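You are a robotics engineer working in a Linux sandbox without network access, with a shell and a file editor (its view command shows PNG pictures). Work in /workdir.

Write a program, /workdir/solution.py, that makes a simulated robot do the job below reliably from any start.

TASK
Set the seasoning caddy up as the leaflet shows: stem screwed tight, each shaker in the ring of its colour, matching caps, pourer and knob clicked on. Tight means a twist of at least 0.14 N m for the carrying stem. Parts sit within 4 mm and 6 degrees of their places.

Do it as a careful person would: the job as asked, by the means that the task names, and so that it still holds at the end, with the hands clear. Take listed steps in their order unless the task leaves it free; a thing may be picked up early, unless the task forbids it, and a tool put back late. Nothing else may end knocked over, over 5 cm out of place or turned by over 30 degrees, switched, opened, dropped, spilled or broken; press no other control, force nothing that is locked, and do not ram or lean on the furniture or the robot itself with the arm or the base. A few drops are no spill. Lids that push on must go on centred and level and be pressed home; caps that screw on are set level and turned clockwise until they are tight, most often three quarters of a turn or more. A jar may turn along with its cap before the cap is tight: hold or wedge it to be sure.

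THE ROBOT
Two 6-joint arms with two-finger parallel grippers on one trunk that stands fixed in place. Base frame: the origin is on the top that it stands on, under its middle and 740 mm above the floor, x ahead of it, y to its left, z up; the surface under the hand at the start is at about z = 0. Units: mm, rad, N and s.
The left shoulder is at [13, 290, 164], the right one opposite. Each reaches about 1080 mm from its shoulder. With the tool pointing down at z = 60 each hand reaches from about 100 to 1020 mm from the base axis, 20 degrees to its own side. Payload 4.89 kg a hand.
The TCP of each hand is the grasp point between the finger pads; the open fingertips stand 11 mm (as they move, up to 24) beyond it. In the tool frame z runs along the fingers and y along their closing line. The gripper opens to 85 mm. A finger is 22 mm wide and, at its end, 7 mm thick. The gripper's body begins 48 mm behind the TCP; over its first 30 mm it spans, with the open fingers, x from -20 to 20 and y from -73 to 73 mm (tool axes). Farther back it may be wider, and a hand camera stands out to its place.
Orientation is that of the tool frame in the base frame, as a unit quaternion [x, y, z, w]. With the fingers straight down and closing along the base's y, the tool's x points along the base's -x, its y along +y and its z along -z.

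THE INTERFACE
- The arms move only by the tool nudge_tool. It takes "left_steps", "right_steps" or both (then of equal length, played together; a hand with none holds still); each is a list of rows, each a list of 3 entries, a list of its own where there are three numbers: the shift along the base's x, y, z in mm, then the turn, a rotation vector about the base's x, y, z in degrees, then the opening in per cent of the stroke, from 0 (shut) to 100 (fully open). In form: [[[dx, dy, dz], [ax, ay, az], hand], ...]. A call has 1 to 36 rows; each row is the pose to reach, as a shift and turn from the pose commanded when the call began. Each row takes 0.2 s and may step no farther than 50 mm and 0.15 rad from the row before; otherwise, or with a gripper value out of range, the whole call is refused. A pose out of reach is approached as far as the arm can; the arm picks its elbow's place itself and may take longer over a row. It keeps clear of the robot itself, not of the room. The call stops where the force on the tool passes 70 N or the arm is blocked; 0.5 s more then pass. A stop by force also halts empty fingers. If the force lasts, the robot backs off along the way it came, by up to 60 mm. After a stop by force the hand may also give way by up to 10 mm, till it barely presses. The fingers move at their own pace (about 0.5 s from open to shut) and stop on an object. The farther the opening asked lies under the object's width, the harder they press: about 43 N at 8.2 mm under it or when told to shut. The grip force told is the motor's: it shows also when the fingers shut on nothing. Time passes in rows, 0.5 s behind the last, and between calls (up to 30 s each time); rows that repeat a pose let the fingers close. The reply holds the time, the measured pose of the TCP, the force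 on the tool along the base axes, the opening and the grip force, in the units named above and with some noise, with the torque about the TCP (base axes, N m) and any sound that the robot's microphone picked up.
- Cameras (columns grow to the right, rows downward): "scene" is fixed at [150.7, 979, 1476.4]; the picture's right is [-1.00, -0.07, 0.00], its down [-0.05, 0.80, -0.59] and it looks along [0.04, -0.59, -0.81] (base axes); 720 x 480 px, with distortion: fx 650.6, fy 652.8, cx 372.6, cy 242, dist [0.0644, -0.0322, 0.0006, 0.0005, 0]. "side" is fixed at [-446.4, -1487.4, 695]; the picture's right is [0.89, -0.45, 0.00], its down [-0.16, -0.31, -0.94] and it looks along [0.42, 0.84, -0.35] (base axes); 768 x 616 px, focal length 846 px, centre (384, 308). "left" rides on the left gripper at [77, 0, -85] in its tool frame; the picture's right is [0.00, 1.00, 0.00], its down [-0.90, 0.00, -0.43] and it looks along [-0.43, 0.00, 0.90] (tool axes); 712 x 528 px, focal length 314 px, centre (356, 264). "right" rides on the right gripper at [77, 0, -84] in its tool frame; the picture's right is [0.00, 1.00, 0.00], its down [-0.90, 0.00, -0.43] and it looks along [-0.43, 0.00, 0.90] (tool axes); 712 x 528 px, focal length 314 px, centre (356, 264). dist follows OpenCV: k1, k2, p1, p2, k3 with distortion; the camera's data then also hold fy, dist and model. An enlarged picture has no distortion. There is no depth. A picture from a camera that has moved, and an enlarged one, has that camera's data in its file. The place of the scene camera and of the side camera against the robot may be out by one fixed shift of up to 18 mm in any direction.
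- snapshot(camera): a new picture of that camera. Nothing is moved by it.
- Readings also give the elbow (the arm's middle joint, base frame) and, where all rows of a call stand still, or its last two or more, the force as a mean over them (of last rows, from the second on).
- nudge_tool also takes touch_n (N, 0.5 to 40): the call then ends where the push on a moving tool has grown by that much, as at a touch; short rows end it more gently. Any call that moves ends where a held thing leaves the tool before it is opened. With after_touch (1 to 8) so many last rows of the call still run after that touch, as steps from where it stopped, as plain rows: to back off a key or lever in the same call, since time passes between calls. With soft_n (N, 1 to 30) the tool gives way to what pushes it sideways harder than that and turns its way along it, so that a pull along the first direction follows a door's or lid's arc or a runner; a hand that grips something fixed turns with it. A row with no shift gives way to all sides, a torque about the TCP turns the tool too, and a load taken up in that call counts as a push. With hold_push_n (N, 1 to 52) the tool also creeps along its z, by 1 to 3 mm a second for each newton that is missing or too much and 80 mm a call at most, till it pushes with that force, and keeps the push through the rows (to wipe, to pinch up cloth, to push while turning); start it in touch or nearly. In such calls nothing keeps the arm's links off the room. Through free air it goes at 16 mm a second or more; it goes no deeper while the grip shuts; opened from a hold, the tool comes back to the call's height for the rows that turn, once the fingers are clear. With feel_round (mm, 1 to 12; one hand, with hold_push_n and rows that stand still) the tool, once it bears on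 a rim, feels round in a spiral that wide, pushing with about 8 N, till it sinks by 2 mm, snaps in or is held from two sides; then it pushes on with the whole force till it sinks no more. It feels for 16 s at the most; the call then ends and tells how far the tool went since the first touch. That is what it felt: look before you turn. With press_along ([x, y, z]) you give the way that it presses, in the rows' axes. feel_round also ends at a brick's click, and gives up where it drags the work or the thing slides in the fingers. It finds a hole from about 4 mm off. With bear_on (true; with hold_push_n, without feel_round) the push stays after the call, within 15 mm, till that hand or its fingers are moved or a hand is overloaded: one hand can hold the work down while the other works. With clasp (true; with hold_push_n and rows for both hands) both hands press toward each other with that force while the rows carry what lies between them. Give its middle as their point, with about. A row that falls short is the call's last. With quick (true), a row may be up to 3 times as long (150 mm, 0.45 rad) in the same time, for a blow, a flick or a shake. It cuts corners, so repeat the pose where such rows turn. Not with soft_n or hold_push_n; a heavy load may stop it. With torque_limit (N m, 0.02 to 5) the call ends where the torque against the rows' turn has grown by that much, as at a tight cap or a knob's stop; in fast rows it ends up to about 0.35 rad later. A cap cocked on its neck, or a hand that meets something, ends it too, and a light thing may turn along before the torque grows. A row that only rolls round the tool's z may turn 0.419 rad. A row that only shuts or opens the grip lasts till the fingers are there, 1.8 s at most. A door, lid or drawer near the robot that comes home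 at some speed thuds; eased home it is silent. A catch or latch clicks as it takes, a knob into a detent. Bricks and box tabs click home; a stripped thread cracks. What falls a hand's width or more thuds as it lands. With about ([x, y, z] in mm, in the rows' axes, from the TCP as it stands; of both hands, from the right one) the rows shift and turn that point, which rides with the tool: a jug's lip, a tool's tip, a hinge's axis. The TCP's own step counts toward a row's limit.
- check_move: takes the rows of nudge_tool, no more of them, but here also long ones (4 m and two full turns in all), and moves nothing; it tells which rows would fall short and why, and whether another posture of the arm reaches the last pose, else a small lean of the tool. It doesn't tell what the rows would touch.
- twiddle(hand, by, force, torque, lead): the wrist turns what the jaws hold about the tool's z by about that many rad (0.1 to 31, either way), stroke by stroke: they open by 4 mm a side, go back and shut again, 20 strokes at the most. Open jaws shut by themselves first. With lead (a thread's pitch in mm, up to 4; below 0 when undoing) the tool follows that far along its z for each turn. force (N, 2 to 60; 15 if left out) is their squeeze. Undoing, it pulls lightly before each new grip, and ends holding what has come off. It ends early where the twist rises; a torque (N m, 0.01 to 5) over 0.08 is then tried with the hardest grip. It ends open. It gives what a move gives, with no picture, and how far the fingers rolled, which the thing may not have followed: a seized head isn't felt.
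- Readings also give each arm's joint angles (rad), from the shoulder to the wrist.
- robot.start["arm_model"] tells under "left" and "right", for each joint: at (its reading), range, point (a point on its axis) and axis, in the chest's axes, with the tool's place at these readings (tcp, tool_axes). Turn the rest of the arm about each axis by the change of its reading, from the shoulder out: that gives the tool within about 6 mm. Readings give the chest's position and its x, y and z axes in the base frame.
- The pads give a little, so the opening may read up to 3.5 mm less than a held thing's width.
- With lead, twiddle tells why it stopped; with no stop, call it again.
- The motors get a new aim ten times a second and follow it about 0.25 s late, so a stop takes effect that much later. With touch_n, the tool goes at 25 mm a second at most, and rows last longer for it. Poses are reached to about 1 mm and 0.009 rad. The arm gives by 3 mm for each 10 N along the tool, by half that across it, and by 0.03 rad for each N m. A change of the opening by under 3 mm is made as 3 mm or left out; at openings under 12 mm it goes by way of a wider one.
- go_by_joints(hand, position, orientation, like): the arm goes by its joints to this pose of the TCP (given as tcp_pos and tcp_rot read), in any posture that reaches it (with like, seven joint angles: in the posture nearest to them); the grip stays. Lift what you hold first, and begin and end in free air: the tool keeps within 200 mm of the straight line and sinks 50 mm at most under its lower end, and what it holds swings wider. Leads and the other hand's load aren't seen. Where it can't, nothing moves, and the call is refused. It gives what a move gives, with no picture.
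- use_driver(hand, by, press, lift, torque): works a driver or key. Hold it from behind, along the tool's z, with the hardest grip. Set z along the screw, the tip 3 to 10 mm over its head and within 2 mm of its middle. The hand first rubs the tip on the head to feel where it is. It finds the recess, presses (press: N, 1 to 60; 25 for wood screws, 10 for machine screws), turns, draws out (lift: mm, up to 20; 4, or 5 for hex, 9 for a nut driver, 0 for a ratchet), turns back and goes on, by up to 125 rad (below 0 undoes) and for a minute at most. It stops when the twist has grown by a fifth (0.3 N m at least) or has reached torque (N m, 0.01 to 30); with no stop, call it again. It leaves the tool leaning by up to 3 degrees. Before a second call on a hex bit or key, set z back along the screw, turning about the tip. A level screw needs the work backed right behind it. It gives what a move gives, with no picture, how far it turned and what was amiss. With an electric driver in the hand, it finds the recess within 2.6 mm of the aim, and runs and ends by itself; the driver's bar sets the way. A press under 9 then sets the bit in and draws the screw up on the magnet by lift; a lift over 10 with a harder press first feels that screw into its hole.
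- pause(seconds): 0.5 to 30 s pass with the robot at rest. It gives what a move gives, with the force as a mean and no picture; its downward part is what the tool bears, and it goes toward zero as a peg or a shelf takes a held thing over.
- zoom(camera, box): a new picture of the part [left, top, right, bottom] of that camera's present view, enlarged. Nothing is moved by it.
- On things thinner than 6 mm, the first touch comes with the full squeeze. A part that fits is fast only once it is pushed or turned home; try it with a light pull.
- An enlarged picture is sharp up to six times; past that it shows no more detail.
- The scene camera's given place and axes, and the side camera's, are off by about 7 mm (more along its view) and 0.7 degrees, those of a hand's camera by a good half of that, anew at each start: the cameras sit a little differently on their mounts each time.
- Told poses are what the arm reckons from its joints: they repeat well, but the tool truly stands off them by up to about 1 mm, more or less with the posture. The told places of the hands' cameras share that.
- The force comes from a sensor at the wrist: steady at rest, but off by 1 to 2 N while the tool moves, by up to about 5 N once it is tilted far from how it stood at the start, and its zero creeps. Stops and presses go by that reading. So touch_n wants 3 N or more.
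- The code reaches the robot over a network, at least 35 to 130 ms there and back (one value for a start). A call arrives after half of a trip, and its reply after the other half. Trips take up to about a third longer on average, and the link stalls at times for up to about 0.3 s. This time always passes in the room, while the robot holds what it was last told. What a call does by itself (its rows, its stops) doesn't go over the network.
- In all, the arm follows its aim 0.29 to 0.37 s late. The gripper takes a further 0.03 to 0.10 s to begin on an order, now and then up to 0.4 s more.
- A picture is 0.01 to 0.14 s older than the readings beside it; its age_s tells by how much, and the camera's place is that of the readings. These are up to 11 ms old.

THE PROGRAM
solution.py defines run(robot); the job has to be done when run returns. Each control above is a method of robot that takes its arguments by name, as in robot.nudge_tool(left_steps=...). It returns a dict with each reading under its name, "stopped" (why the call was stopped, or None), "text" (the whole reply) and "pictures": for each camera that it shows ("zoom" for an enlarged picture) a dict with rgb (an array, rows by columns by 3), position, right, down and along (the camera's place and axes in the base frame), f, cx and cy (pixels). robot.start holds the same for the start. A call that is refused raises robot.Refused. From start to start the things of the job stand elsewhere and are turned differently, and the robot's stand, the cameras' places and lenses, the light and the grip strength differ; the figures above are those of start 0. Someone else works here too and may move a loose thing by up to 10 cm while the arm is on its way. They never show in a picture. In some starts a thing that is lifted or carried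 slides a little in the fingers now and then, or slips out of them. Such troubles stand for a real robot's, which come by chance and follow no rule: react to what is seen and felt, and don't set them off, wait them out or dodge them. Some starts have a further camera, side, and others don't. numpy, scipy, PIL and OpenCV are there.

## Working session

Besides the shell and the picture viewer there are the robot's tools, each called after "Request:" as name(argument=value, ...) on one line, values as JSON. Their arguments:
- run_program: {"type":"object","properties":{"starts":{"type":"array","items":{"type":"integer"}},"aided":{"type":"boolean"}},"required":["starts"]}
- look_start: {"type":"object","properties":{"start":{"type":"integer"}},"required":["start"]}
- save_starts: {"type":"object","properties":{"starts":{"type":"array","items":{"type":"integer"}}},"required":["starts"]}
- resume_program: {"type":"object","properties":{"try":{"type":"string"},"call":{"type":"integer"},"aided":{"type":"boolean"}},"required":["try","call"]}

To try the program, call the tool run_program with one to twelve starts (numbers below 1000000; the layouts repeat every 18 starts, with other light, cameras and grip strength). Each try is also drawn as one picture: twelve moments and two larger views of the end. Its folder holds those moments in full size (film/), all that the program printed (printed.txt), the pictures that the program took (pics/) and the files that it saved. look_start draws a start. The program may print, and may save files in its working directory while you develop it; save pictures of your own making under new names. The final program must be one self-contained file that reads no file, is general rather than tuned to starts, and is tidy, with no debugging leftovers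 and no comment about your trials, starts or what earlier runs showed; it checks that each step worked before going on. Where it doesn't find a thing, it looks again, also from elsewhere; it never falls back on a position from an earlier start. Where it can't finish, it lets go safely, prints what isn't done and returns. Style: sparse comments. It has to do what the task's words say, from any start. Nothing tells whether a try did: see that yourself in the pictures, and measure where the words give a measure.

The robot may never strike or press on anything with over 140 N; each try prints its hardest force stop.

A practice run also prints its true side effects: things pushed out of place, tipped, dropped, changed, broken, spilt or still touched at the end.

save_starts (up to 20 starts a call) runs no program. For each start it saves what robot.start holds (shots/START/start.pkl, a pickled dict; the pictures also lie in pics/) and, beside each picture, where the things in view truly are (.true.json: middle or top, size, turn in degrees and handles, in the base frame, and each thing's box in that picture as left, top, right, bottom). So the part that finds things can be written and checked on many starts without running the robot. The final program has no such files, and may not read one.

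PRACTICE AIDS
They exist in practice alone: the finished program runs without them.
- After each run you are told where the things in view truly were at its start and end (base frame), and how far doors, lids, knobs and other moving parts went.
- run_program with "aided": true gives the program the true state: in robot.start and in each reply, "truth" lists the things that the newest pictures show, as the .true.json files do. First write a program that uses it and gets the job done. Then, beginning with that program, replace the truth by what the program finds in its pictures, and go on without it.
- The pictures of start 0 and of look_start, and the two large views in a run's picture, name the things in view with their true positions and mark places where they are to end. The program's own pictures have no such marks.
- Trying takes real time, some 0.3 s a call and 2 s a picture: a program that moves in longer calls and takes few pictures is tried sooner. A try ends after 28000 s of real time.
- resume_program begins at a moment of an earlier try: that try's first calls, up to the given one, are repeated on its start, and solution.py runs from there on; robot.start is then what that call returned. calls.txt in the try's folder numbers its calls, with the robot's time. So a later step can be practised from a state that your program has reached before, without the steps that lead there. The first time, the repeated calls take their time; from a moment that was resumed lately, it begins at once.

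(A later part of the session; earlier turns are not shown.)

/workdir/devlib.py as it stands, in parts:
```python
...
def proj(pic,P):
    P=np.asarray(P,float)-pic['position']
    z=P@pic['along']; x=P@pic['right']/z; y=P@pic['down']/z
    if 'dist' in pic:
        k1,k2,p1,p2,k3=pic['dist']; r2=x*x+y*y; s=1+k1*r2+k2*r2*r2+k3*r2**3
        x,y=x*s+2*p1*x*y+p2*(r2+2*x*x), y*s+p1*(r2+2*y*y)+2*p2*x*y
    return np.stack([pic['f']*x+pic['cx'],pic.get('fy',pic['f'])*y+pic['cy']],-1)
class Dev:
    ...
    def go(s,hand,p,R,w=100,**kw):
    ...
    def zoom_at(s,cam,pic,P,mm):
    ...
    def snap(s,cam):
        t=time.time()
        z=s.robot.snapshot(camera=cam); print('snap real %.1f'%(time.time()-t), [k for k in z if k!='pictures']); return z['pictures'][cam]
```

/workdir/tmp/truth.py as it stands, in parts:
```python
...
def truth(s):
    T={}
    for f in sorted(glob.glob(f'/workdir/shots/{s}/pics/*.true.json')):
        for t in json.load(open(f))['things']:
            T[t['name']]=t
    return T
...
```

```bash
cd /workdir; ls runs; for r in runs/00[3-6]*; do echo $r; cut -c1-150 $r/printed.txt | head -20; done; ps aux --sort=-%cpu | head -5 | cut -c1-200
```

```text
002_start0
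003_start0
003_start12
003_start4
003_start8
runs/003_start0
begin 1798438883.0822968
go left [450 420 350] real 7.7 sim 2.8 None [449.9, 420.0, 349.7] [-0.351, -0.3, 0.0, 1.815, 1.515, 1.571, -0.351]
go right [ 450 -420  350] real 4.7 sim 1.9 None [449.8, -419.9, 349.9] [-0.351, -0.3, 0.0, 1.815, 1.515, 1.571, -0.353]
zoom side [423.0, -320.0, 70.0] [462, 306, 583, 403] real 1.8
zoom side [332.0, -308.0, 25.0] [451, 363, 502, 404] real 1.2
zoom side [305.0, -495.0, 19.0] [488, 405, 560, 463] real 1.2
zoom side [347.0, -408.0, 16.0] [485, 385, 544, 432] real 1.3
zoom side [250.0, 357.0, 63.0] [260, 237, 343, 303] real 1.9
zoom side [186.0, 286.0, 21.0] [247, 267, 328, 331] real 1.5
zoom side [325.0, 266.0, 45.0] [314, 258, 376, 308] real 1.3
zoom side [104.0, 137.0, 37.0] [241, 291, 310, 346] real 1.5
zoom side [339.0, -89.0, 22.0] [303, 248, 540, 438] real 1.3
end 1798438908.6012344
runs/003_start12
begin 1798438883.8319974
go left [450 420 350] real 7.1 sim 2.9 None [449.4, 419.9, 349.6] [-0.351, -0.3, 0.0, 1.815, 1.515, 1.571, -0.351]
go right [ 450 -420  350] real 5.1 sim 2.2 None [449.9, -419.8, 349.5] [-0.349, -0.298, 0.0, 1.815, 1.515, 1.571, -0.349]
zoom side [423.0, -320.0, 70.0] [199, 211, 310, 300] real 2.2
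zoom side [251.0, -487.0, 25.0] [309, 232, 349, 265] real 1.2
zoom side [442.0, -192.0, 11.0] [217, 281, 281, 333] real 1.1
zoom side [366.0, -391.0, 16.0] [259, 249, 307, 287] real 1.1
zoom side [125.0, 269.0, 23.0] [433, 347, 594, 476] real 1.5
zoom side [252.0, 411.0, 16.0] [359, 431, 548, 584] real 1.4
zoom side [331.0, 217.0, 45.0] [284, 347, 403, 442] real 1.6
zoom side [152.0, 91.0, 22.0] [399, 314, 496, 392] real 1.4
zoom side [297.0, -92.0, 22.0] [195, 203, 474, 427] real 1.2
end 1798438908.804787
runs/003_start4
begin 1798438880.8051462
go left [450 420 350] real 5.0 sim 1.9 None [450.0, 420.0, 349.9] [-0.351, -0.298, 0.0, 1.813, 1.513, 1.571, -0.349]
go right [ 450 -420  350] real 6.1 sim 2.7 None [449.4, -419.9, 349.5] [-0.351, -0.298, 0.0, 1.815, 1.513, 1.571, -0.351]
zoom side [423.0, -220.0, 70.0] [203, 213, 324, 310] real 1.4
zoom side [352.0, -202.0, 25.0] [279, 265, 330, 306] real 1.1
zoom side [288.0, -392.0, 18.0] [296, 234, 353, 279] real 1.2
zoom side [367.0, -302.0, 16.0] [265, 252, 317, 295] real 1.2
zoom side [439.0, 248.0, 63.0] [202, 311, 354, 433] real 1.2
zoom side [391.0, 509.0, 16.0] [258, 438, 434, 580] real 1.2
zoom side [318.0, 325.0, 45.0] [320, 356, 436, 448] real 1.6
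zoom side [217.0, 265.0, 45.0] [388, 332, 496, 419] real 1.1
zoom side [266.0, 11.0, 22.0] [224, 207, 520, 444] real 1.3
end 1798438903.3255756
runs/003_start8
begin 1798438881.9129515
go left [450 420 350] real 5.2 sim 2.0 None [449.7, 419.1, 349.9] [-0.349, -0.3, 0.0, 1.815, 1.515, 1.571, -0.351]
go right [ 450 -420  350] real 6.0 sim 2.3 None [450.3, -420.1, 349.6] [-0.349, -0.298, 0.0, 1.813, 1.517, 1.571, -0.351]
zoom side [423.0, -220.0, 70.0] [479, 205, 600, 301] real 1.3
zoom side [529.0, -407.0, 17.0] [608, 210, 656, 249] real 1.2
zoom side [496.0, -250.0, 10.0] [520, 211, 580, 259] real 1.3
zoom side [358.0, -284.0, 16.0] [538, 279, 593, 323] real 1.3
zoom side [485.0, 280.0, 55.0] [231, 152, 334, 235] real 1.4
zoom side [183.0, 355.0, 21.0] [160, 298, 263, 381] real 1.6
zoom side [318.0, 325.0, 45.0] [202, 238, 281, 302] real 1.8
zoom side [141.0, 238.0, 22.0] [228, 337, 310, 404] real 1.3
zoom side [280.0, 13.0, 22.0] [273, 211, 534, 421] real 1.4
end 1798438905.6005747
USER       PID %CPU %MEM    VSZ   RSS TTY      STAT START   TIME COMMAND
root         1  0.4  0.3  66124 13248 ?        S<Ll 06:10   0:03 /process_api --firecracker-init --addr 0.0.0.0:2024 --max-ws-buffer-size 32768 --block-local-connections --log-vsock-port 5002 --contro
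root       676  0.1  0.0      0     0 ?        I    06:10   0:01 [kdamond.0]
root        11  0.0  0.0      0     0 ?        I    06:10   0:00 [kworker/0:1-cgroup_pidlist_destroy]
```

```bash
cd /workdir; cat > tmp/mont.py <<'E'
import sys
from PIL import Image, ImageDraw
def mont(files,out,cols=3,w=480):
    ims=[Image.open(f).convert('RGB') for f in files]
    h=max(int(im.height*w/im.width) for im in ims)
    rows=(len(ims)+cols-1)//cols
    W=Image.new('RGB',(w*cols,h*rows))
    for i,(im,f) in enumerate(zip(ims,files)):
        im=im.resize((w,int(im.height*w/im.width)),Image.LANCZOS)
        ImageDraw.Draw(im).text((3,3),'/'.join(f.split('/')[-3:]).replace('/pics',''),fill=(255,0,255))
        W.paste(im,((i%cols)*w,(i//cols)*h))
    W.save(out)
if __name__=='__main__':
    mont(sys.argv[4:],sys.argv[1],int(sys.argv[2]),int(sys.argv[3]))
E
python3 tmp/mont.py tmp/a.png 3 480 runs/003_start0/pics/*zoom.png;python3 tmp/mont.py tmp/b.png 3 480 runs/003_start12/pics/*zoom.png
```

```text
(no output)
```

View /workdir/tmp/a.png

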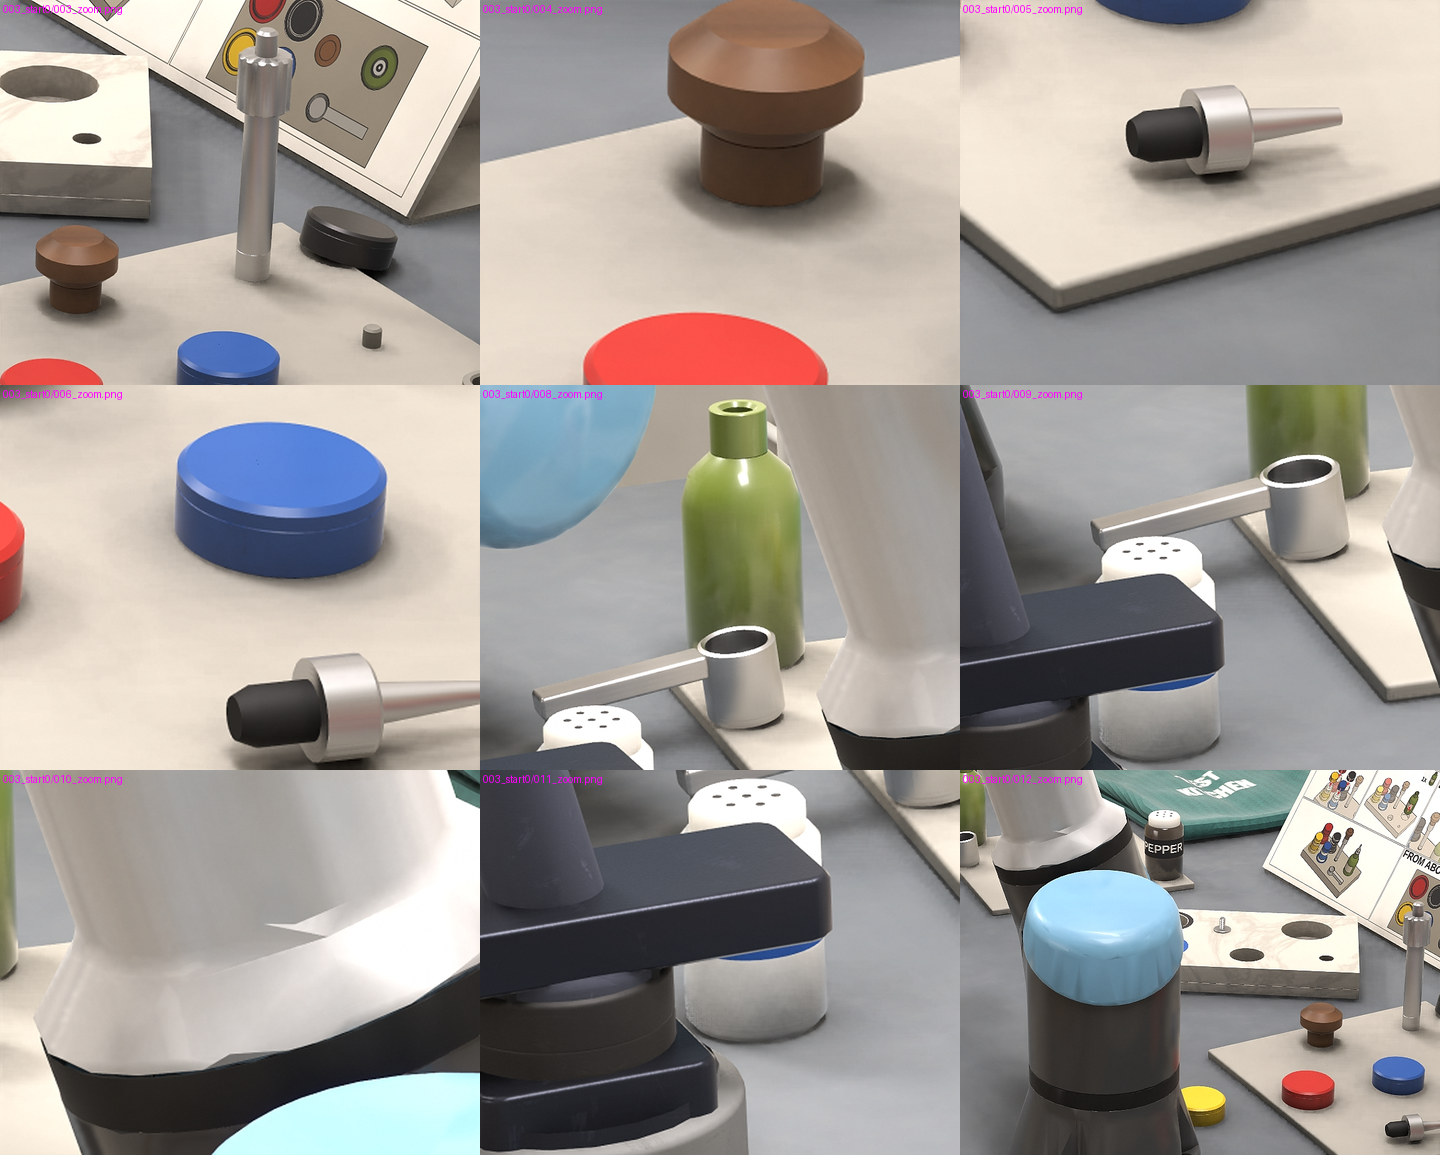

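View /workdir/tmp/b.png

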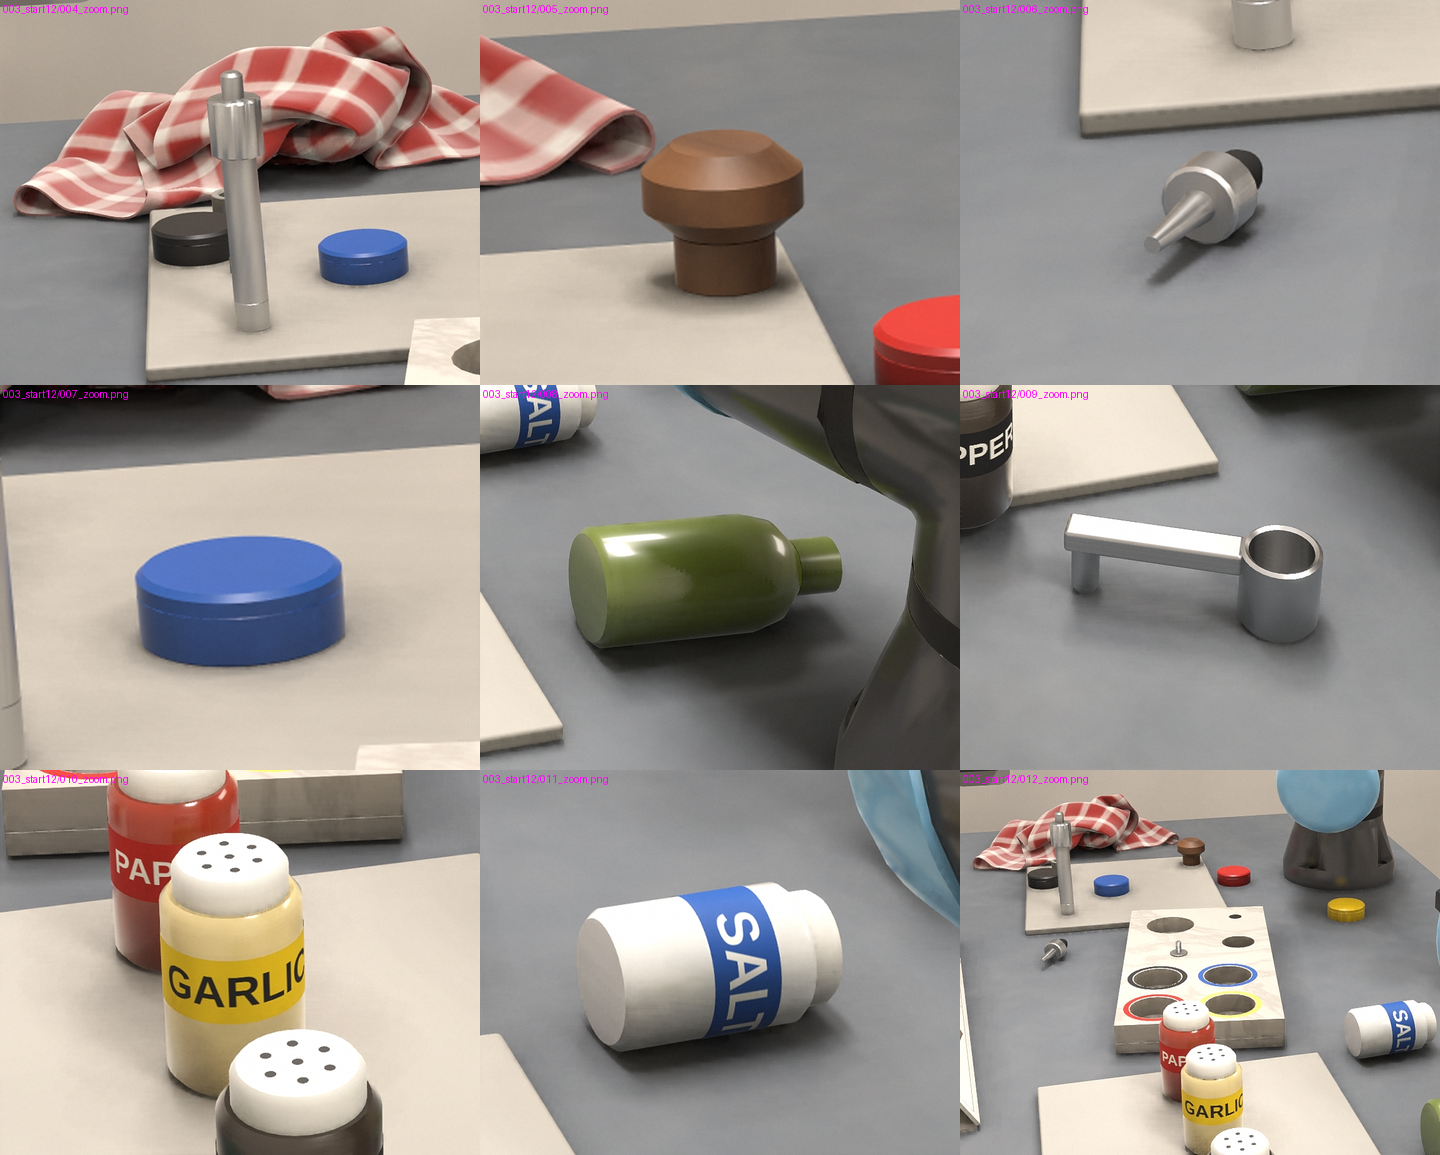

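```bash
cd /workdir; cat > solution.py <<'E'
import sys; sys.path.insert(0,'/workdir')
from devlib import *
from tmp.truth import truth
import os, pickle, io, contextlib
def campic(r,hand):
    R=Rot.from_quat(r[hand+'_tcp_rot']); p=np.array(r[hand+'_tcp_pos'])
    return dict(position=p+R.apply([77,0,-85]),right=R.apply([0,1,0]),down=R.apply([-.902,0,-.431]),along=R.apply([-.431,0,.902]),f=314.4,cx=356,cy=264,rgb=np.zeros((528,712,1)))
def run(robot):
  with contextlib.redirect_stdout(open('log.txt','w')):
    d=Dev(robot); s=int(os.getcwd().split('start')[-1]); T=truth(s%18)
    out=[]
    def shot(hand,P,mm,tag):
        z=d.zoom_at(hand,campic(d.r,hand),P,mm)
        if z is not None: out.append(dict(z,tag=tag,hand=hand,p=d.r[hand+'_tcp_pos'],q=d.r[hand+'_tcp_rot'],j=d.r[hand+'_joint angles']))
    d.go('left',[450,420,380],D); d.go('right',[450,-420,380],D)
    B=np.array(T['caddy block']['centre']); B[2]=44
    for hand,sg in (('left',1),('right',-1)):
        for yaw,h,back in ((0,260,20),(-60*sg,200,40),(-130*sg,260,0),(-60*sg,330,0),(60*sg,220,20)):
            R=Rot.from_euler('z',yaw,degrees=True)*D
            if yaw==60*sg: d.go(hand,d.r[hand+'_tcp_pos'],D)
            d.go(hand,B+R.apply([back,0,0])+[0,0,h-44],R)
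            shot(hand,B,330,'block')
            by=np.radians(T['caddy block']['yaw']); ex=np.array([np.cos(by),np.sin(by),0])
            shot(hand,B+80*ex,170,'block'); shot(hand,B-80*ex,170,'block'); shot(hand,B+12*ex,70,'stud')
        names=['oil cruet','measuring scoop','garlic shaker'] if hand=='left' else ['carrying stem','wooden knob','oil pourer','blue cap']
        for n in names:
            C=np.array(T[n]['centre'])
            for yaw,back in ((-20*sg,110),(50*sg,40),(-90*sg,40)):
                R=Rot.from_euler('z',yaw,degrees=True)*D
                d.go(hand,C*[1,1,0]+R.apply([back,0,0])+[0,0,190],R)
                shot(hand,C,max(T[n]['size'])*1.1+20,n)
        d.go(hand,[450,420*sg,380],D)
    # gripper pictures
    side=robot.start['pictures']['side']; sg=np.sign(side['position'][1]); hand='left' if sg>0 else 'right'
    P=np.array([480,480*sg,330.]); v=side['position']-P; az=np.degrees(np.arctan2(v[1],v[0]))
    for yaw,w in ((az-90*sg,100),(az-180*sg,100),(az-180*sg,55),(az-180*sg,25),(az-180*sg,0)):
        d.go(hand,P,Rot.from_euler('z',yaw,degrees=True)*D,w); d.r=robot.pause(seconds=1)
        z=d.zoom_at('side',side,P+[0,0,90],300); out.append(dict(z,tag='gripper',hand=hand,p=d.r[hand+'_tcp_pos'],q=d.r[hand+'_tcp_rot'],w=d.r[hand+'_width']))
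        z=d.snap(hand); out.append(dict(z,tag='self',hand=hand,p=d.r[hand+'_tcp_pos'],q=d.r[hand+'_tcp_rot'],w=d.r[hand+'_width']))
    print(robot.check_move(**{hand+'_steps':[[[-380,-sg*200,-300],[0,0,0],100]]}))
    print(robot.check_move(**{hand+'_steps':[[[-100,-sg*200,-100],[0,0,0],100],[[-100,-sg*850,0],[0,0,0],100]]}))
    print(robot.check_move(**{hand+'_steps':[[[-100,-sg*200,-100],[0,0,0],100]]}))
    pickle.dump(out,open('shots.pkl','wb'))
E
```

```text
(no output)
```

Request:
run_program(starts=[5,17])

```text
start 5: the program ran to its end; ended at 153 s after 121 calls; force stops 0; side effects: none; picture: runs/004_start5/film.png
truly, at the start (base frame, mm): caddy block middle [266.0, -24.0, 22.0], turned -89.0 degrees; paprika shaker middle [47.0, 188.0, 37.0], turned 171.0 degrees; pepper shaker middle [85.0, 305.0, 22.0], turned 92.0 degrees; garlic shaker middle [261.0, 283.0, 45.0], turned -86.0 degrees; salt shaker middle [191.0, 203.0, 45.0], turned -86.0 degrees; oil cruet middle [423.0, 39.0, 55.0], turned -28.0 degrees; measuring scoop middle [373.0, 357.0, 24.0], turned 90.0 degrees; red cap middle [219.0, -405.0, 16.0], turned -8.0 degrees; black cap middle [130.0, -255.0, 8.0], turned 76.0 degrees; yellow cap middle [234.0, -277.0, 16.0], turned -17.0 degrees; blue cap middle [320.0, -306.0, 16.0], turned -65.0 degrees; oil pourer middle [443.0, -170.0, 10.0], turned 50.0 degrees; carrying stem middle [380.0, -242.0, 70.0], turned -86.0 degrees; wooden knob middle [414.0, -298.0, 25.0], turned -95.0 degrees; caddy leaflet middle [591.0, -64.0, 133.0], turned -87.0 degrees; cap board middle [316.0, -327.0, 13.0], turned -86.0 degrees
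truly, at the end (base frame, mm): caddy block middle [266.0, -24.0, 22.0], turned -89.0 degrees; paprika shaker middle [47.0, 188.0, 37.0], turned 171.0 degrees; pepper shaker middle [85.0, 305.0, 22.0], turned 92.0 degrees; garlic shaker middle [261.0, 283.0, 45.0], turned -86.0 degrees; salt shaker middle [191.0, 203.0, 45.0], turned -86.0 degrees; oil cruet middle [423.0, 39.0, 55.0], turned -28.0 degrees; measuring scoop middle [373.0, 357.0, 24.0], turned 90.0 degrees; red cap middle [219.0, -405.0, 16.0], turned -8.0 degrees; black cap middle [130.0, -255.0, 8.0], turned 76.0 degrees; yellow cap middle [234.0, -277.0, 16.0], turned -17.0 degrees; blue cap middle [320.0, -306.0, 16.0], turned -65.0 degrees; oil pourer middle [443.0, -170.0, 10.0], turned 50.0 degrees; carrying stem middle [380.0, -242.0, 70.0], turned -86.0 degrees; wooden knob middle [414.0, -298.0, 25.0], turned -95.0 degrees; towel middle [354.0, -581.0, 21.0], its own corners [[214.0, -562.0, 1.0], [347.0, -644.0, 3.0], [453.0, -497.0, 1.0], [338.0, -637.0, 22.0]], 21% lying open; teal t-shirt middle [563.0, 458.0, 11.0], its own corners (two of the hem, then the upper outer ends) [[517.0, 615.0, 9.0], [609.0, 615.0, 10.0], [663.0, 513.0, 10.0], [462.0, 513.0, 10.0]], the middle of its top edge [563.0, 641.0, 2.0], 28% lying open

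start 17: the program ran to its end; ended at 139 s after 121 calls; force stops 0; side effects: none; picture: runs/004_start17/film.png
truly, at the start (base frame, mm): caddy block middle [318.0, 5.0, 22.0], turned -92.0 degrees; paprika shaker middle [331.0, 249.0, 45.0], turned -88.0 degrees; pepper shaker middle [418.0, 420.0, 45.0], turned -29.0 degrees; garlic shaker middle [324.0, 329.0, 45.0], turned -88.0 degrees; salt shaker middle [250.0, 239.0, 45.0], turned -50.0 degrees; oil cruet middle [402.0, 270.0, 63.0], turned 45.0 degrees; measuring scoop middle [212.0, 361.0, 24.0], turned -81.0 degrees; red cap middle [286.0, -346.0, 16.0], turned 171.0 degrees; black cap middle [250.0, -263.0, 16.0], turned -176.0 degrees; yellow cap middle [469.0, -384.0, 14.0], turned 92.0 degrees; blue cap middle [316.0, -270.0, 16.0], turned -87.0 degrees; oil pourer middle [296.0, -403.0, 19.0], turned 51.0 degrees; carrying stem middle [404.0, -215.0, 70.0], turned -87.0 degrees; wooden knob middle [312.0, -190.0, 25.0], turned -104.0 degrees; teal t-shirt middle [613.0, 508.0, 11.0], its own corners (two of the hem, then the upper outer ends) [[567.0, 665.0, 9.0], [659.0, 665.0, 10.0], [713.0, 563.0, 10.0], [512.0, 563.0, 10.0]], the middle of its top edge [613.0, 691.0, 2.0], 28% lying open; caddy leaflet middle [636.0, 53.0, 133.0], turned -96.0 degrees
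truly, at the end (base frame, mm): caddy block middle [318.0, 5.0, 22.0], turned -92.0 degrees; paprika shaker middle [331.0, 249.0, 45.0], turned -88.0 degrees; pepper shaker middle [418.0, 420.0, 45.0], turned -29.0 degrees; garlic shaker middle [324.0, 329.0, 45.0], turned -88.0 degrees; salt shaker middle [250.0, 239.0, 45.0], turned -50.0 degrees; oil cruet middle [402.0, 270.0, 63.0], turned 45.0 degrees; measuring scoop middle [212.0, 361.0, 24.0], turned -81.0 degrees; red cap middle [286.0, -346.0, 16.0], turned 171.0 degrees; black cap middle [250.0, -263.0, 16.0], turned -176.0 degrees; yellow cap middle [469.0, -384.0, 14.0], turned 92.0 degrees; blue cap middle [316.0, -270.0, 16.0], turned -87.0 degrees; oil pourer middle [296.0, -403.0, 19.0], turned 51.0 degrees; carrying stem middle [404.0, -215.0, 70.0], turned -87.0 degrees; wooden knob middle [312.0, -190.0, 25.0], turned -104.0 degrees; towel middle [404.0, -531.0, 21.0], its own corners [[264.0, -512.0, 1.0], [397.0, -594.0, 3.0], [503.0, -447.0, 1.0], [388.0, -587.0, 22.0]], 21% lying open; cap board middle [338.0, -299.0, 13.0], turned -87.0 degrees
```

```bash
cd /workdir; ls runs; grep -v '^zoom' runs/004_start5/log.txt | cut -c1-700 | tail -22; grep -c refused runs/004_*/log.txt
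```

```text
002_start0
003_start0
003_start12
003_start4
003_start8
004_start17
004_start5
go right [ 388. -267.  190.] real 7.5 sim 3.2 None [388.7, -267.6, 189.5] [0.058, -0.309, 0.0, 2.236, 1.922, 1.574, 0.935]
go right [ 414. -338.  190.] real 11.7 sim 4.9 None [413.9, -338.3, 190.5] [-0.155, -0.312, 0.0, 2.238, 1.925, 1.564, -1.726]
go right [ 340. -208.  190.] real 8.2 sim 3.2 None [338.8, -207.5, 190.2] [0.257, -0.351, 0.0, 2.262, 1.913, 1.567, -0.098]
go right [ 417. -139.  190.] real 8.7 sim 3.1 None [417.7, -139.2, 189.5] [0.361, -0.058, 0.0, 2.04, 1.979, 1.562, 1.236]
go right [ 443. -210.  190.] real 13.2 sim 4.9 None [443.0, -209.7, 190.0] [0.188, -0.103, 0.0, 2.079, 1.974, 1.567, -1.377]
go right [ 217. -344.  190.] real 7.5 sim 2.8 None [225.6, -338.7, 190.1] [-0.353, -1.025, 0.0, 2.475, 1.456, 1.573, -0.754]
go right [ 294. -275.  190.] real 9.7 sim 3.3 None [293.9, -275.8, 190.2] [0.047, -0.613, 0.0, 2.389, 1.782, 1.576, 0.923]
go right [ 320. -346.  190.] real 15.9 sim 5.0 None [320.4, -346.1, 189.9] [-0.234, -0.627, 0.0, 2.395, 1.772, 1.578, -1.805]
go right [ 450 -420  380] real 9.4 sim 3.7 None [449.3, -419.7, 380.2] [-0.354, -0.297, 0.0, 1.735, 1.442, 1.566, -0.353]
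go right [ 480. -480.  330.] real 7.3 sim 2.6 None [480.1, -480.2, 330.0] [-0.464, -0.209, 0.0, 1.798, 1.583, 1.571, 0.445]
snap real 1.5 ['stopped', 'text', 'taken']
go right [ 480. -480.  330.] real 10.1 sim 3.9 None [480.2, -480.0, 329.7] [-0.464, -0.211, 0.0, 1.801, 1.588, 1.569, -1.126]
snap real 1.4 ['stopped', 'text', 'taken']
go right [ 480. -480.  330.] real 3.8 sim 1.7 None [480.1, -480.0, 329.7] [-0.464, -0.211, 0.0, 1.801, 1.588, 1.569, -1.126]
snap real 1.1 ['stopped', 'text', 'taken']
go right [ 480. -480.  330.] real 4.2 sim 1.7 None [479.9, -480.0, 330.8] [-0.466, -0.216, 0.0, 1.805, 1.595, 1.566, -1.127]
snap real 1.4 ['stopped', 'text', 'taken']
go right [ 480. -480.  330.] real 4.3 sim 1.7 None [479.8, -480.0, 329.6] [-0.459, -0.211, 0.0, 1.803, 1.593, 1.578, -1.129]
snap real 1.4 ['stopped', 'text', 'taken']
{'stopped': None, 'text': "right hand would fall short: row 1 (row 1: the arm would meet the robot's body; short by 193.0 mm and 0.0 rad; no clear posture reaches the last pose from here; it does with the tool turned by [-0.524, 0.07, 0.0] rad about the base axes)", 'right hand would fall short': "row 1 (row 1: the arm would meet the robot's body; short by 193.0 mm and 0.0 rad; no clear posture reaches the last pose from here; it does with the tool turned by [-0.524, 0.07, 0.0] rad about the base axes)", 'pictures': {}}
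{'stopped': None, 'text': 'right hand would fall short: row 2 (row 2: the arm would meet the other arm; short by 59.0 mm and 0.0 rad; no clear posture reaches the last pose from here; it does with the tool turned by [0.524, -0.07, 0.0] rad about the base axes)', 'right hand would fall short': 'row 2 (row 2: the arm would meet the other arm; short by 59.0 mm and 0.0 rad; no clear posture reaches the last pose from here; it does with the tool turned by [0.524, -0.07, 0.0] rad about the base axes)', 'pictures': {}}
{'stopped': None, 'text': 'every row is in reach', 'every row is in reach': '', 'pictures': {}}
runs/004_start17/log.txt:0
runs/004_start5/log.txt:0
```

```bash
cd /workdir; cat > tmp/grip.py <<'E'
import pickle, numpy as np, cv2, sys
sys.path.insert(0,'/workdir')
from devlib import *
S=pickle.load(open('runs/004_start17/shots.pkl','rb'))
outs=[]
for z in S:
    if z['tag']!='gripper': continue
    p=np.array(z['p']); v=z['position']-p; v[2]=0; v/=np.linalg.norm(v); r=np.cross([0,0,1],v)
    k=2.4
    U,V=np.meshgrid(np.arange(-120,120,1/k),np.arange(240,-40,-1/k))
    X=p+U[...,None]*r+V[...,None]*np.array([0,0,1.])
    uv=proj(z,X).astype(np.float32)
    im=cv2.remap(z['rgb'],uv[...,0],uv[...,1],cv2.INTER_LINEAR)
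    im=(255*(im/255.)**0.55).astype(np.uint8)
    ov=im.copy()
    for g in range(-120,121,20): cv2.line(ov,(int((g+120)*k),0),(int((g+120)*k),2000),(255,0,0),1); cv2.putText(im,str(g),(int((g+120)*k),12),0,.35,(0,0,255))
    for g in range(-40,241,20): cv2.line(ov,(0,int((240-g)*k)),(2000,int((240-g)*k)),(255,0,0),1); cv2.putText(im,str(g),(0,int((240-g)*k)),0,.35,(0,0,255))
    outs.append(cv2.addWeighted(im,.75,ov,.25,0)); print(z['w'], np.degrees(np.arctan2((z['position']-p)[2],np.linalg.norm((z['position']-p)[:2]))), Rot.from_quat(z['q']).inv().apply(r))
selfs=[z for z in S if z['tag']=='self']
s=np.vstack([cv2.resize(selfs[i]['rgb'],(outs[0].shape[1],outs[0].shape[0]//2)) for i in (2,4)])
outs.append(s)
cv2.imwrite('tmp/a.png',np.vstack([np.hstack(outs[:3]),np.hstack(outs[3:])])[...,::-1])
E
python3 tmp/grip.py; python3 - <<'E'
import sys,glob; sys.path.insert(0,'/workdir/tmp')
from mont import mont
f=sorted(glob.glob('/workdir/runs/004_start17/pics/*zoom.png'))
print(len(f))
mont([f[i] for i in (0,1,2,3,4,7,20,22,23,24,26,27,49,50,52,53,55,56,57,58)],'/workdir/tmp/b.png',4,400)
E
```

```text
85.0 51.545273134783315 [-0.99999232  0.00168988 -0.00353488]
85.0 51.54539102450884 [-0.00244925 -0.99998717 -0.00443505]
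47.2 51.54539102450884 [-0.00244925 -0.99998717 -0.00443505]
21.1 51.548327196506364 [ 0.00563956 -0.99997169  0.00498191]
0.0 51.5235112619411 [-0.00313253 -0.99999422  0.00132   ]
66
```

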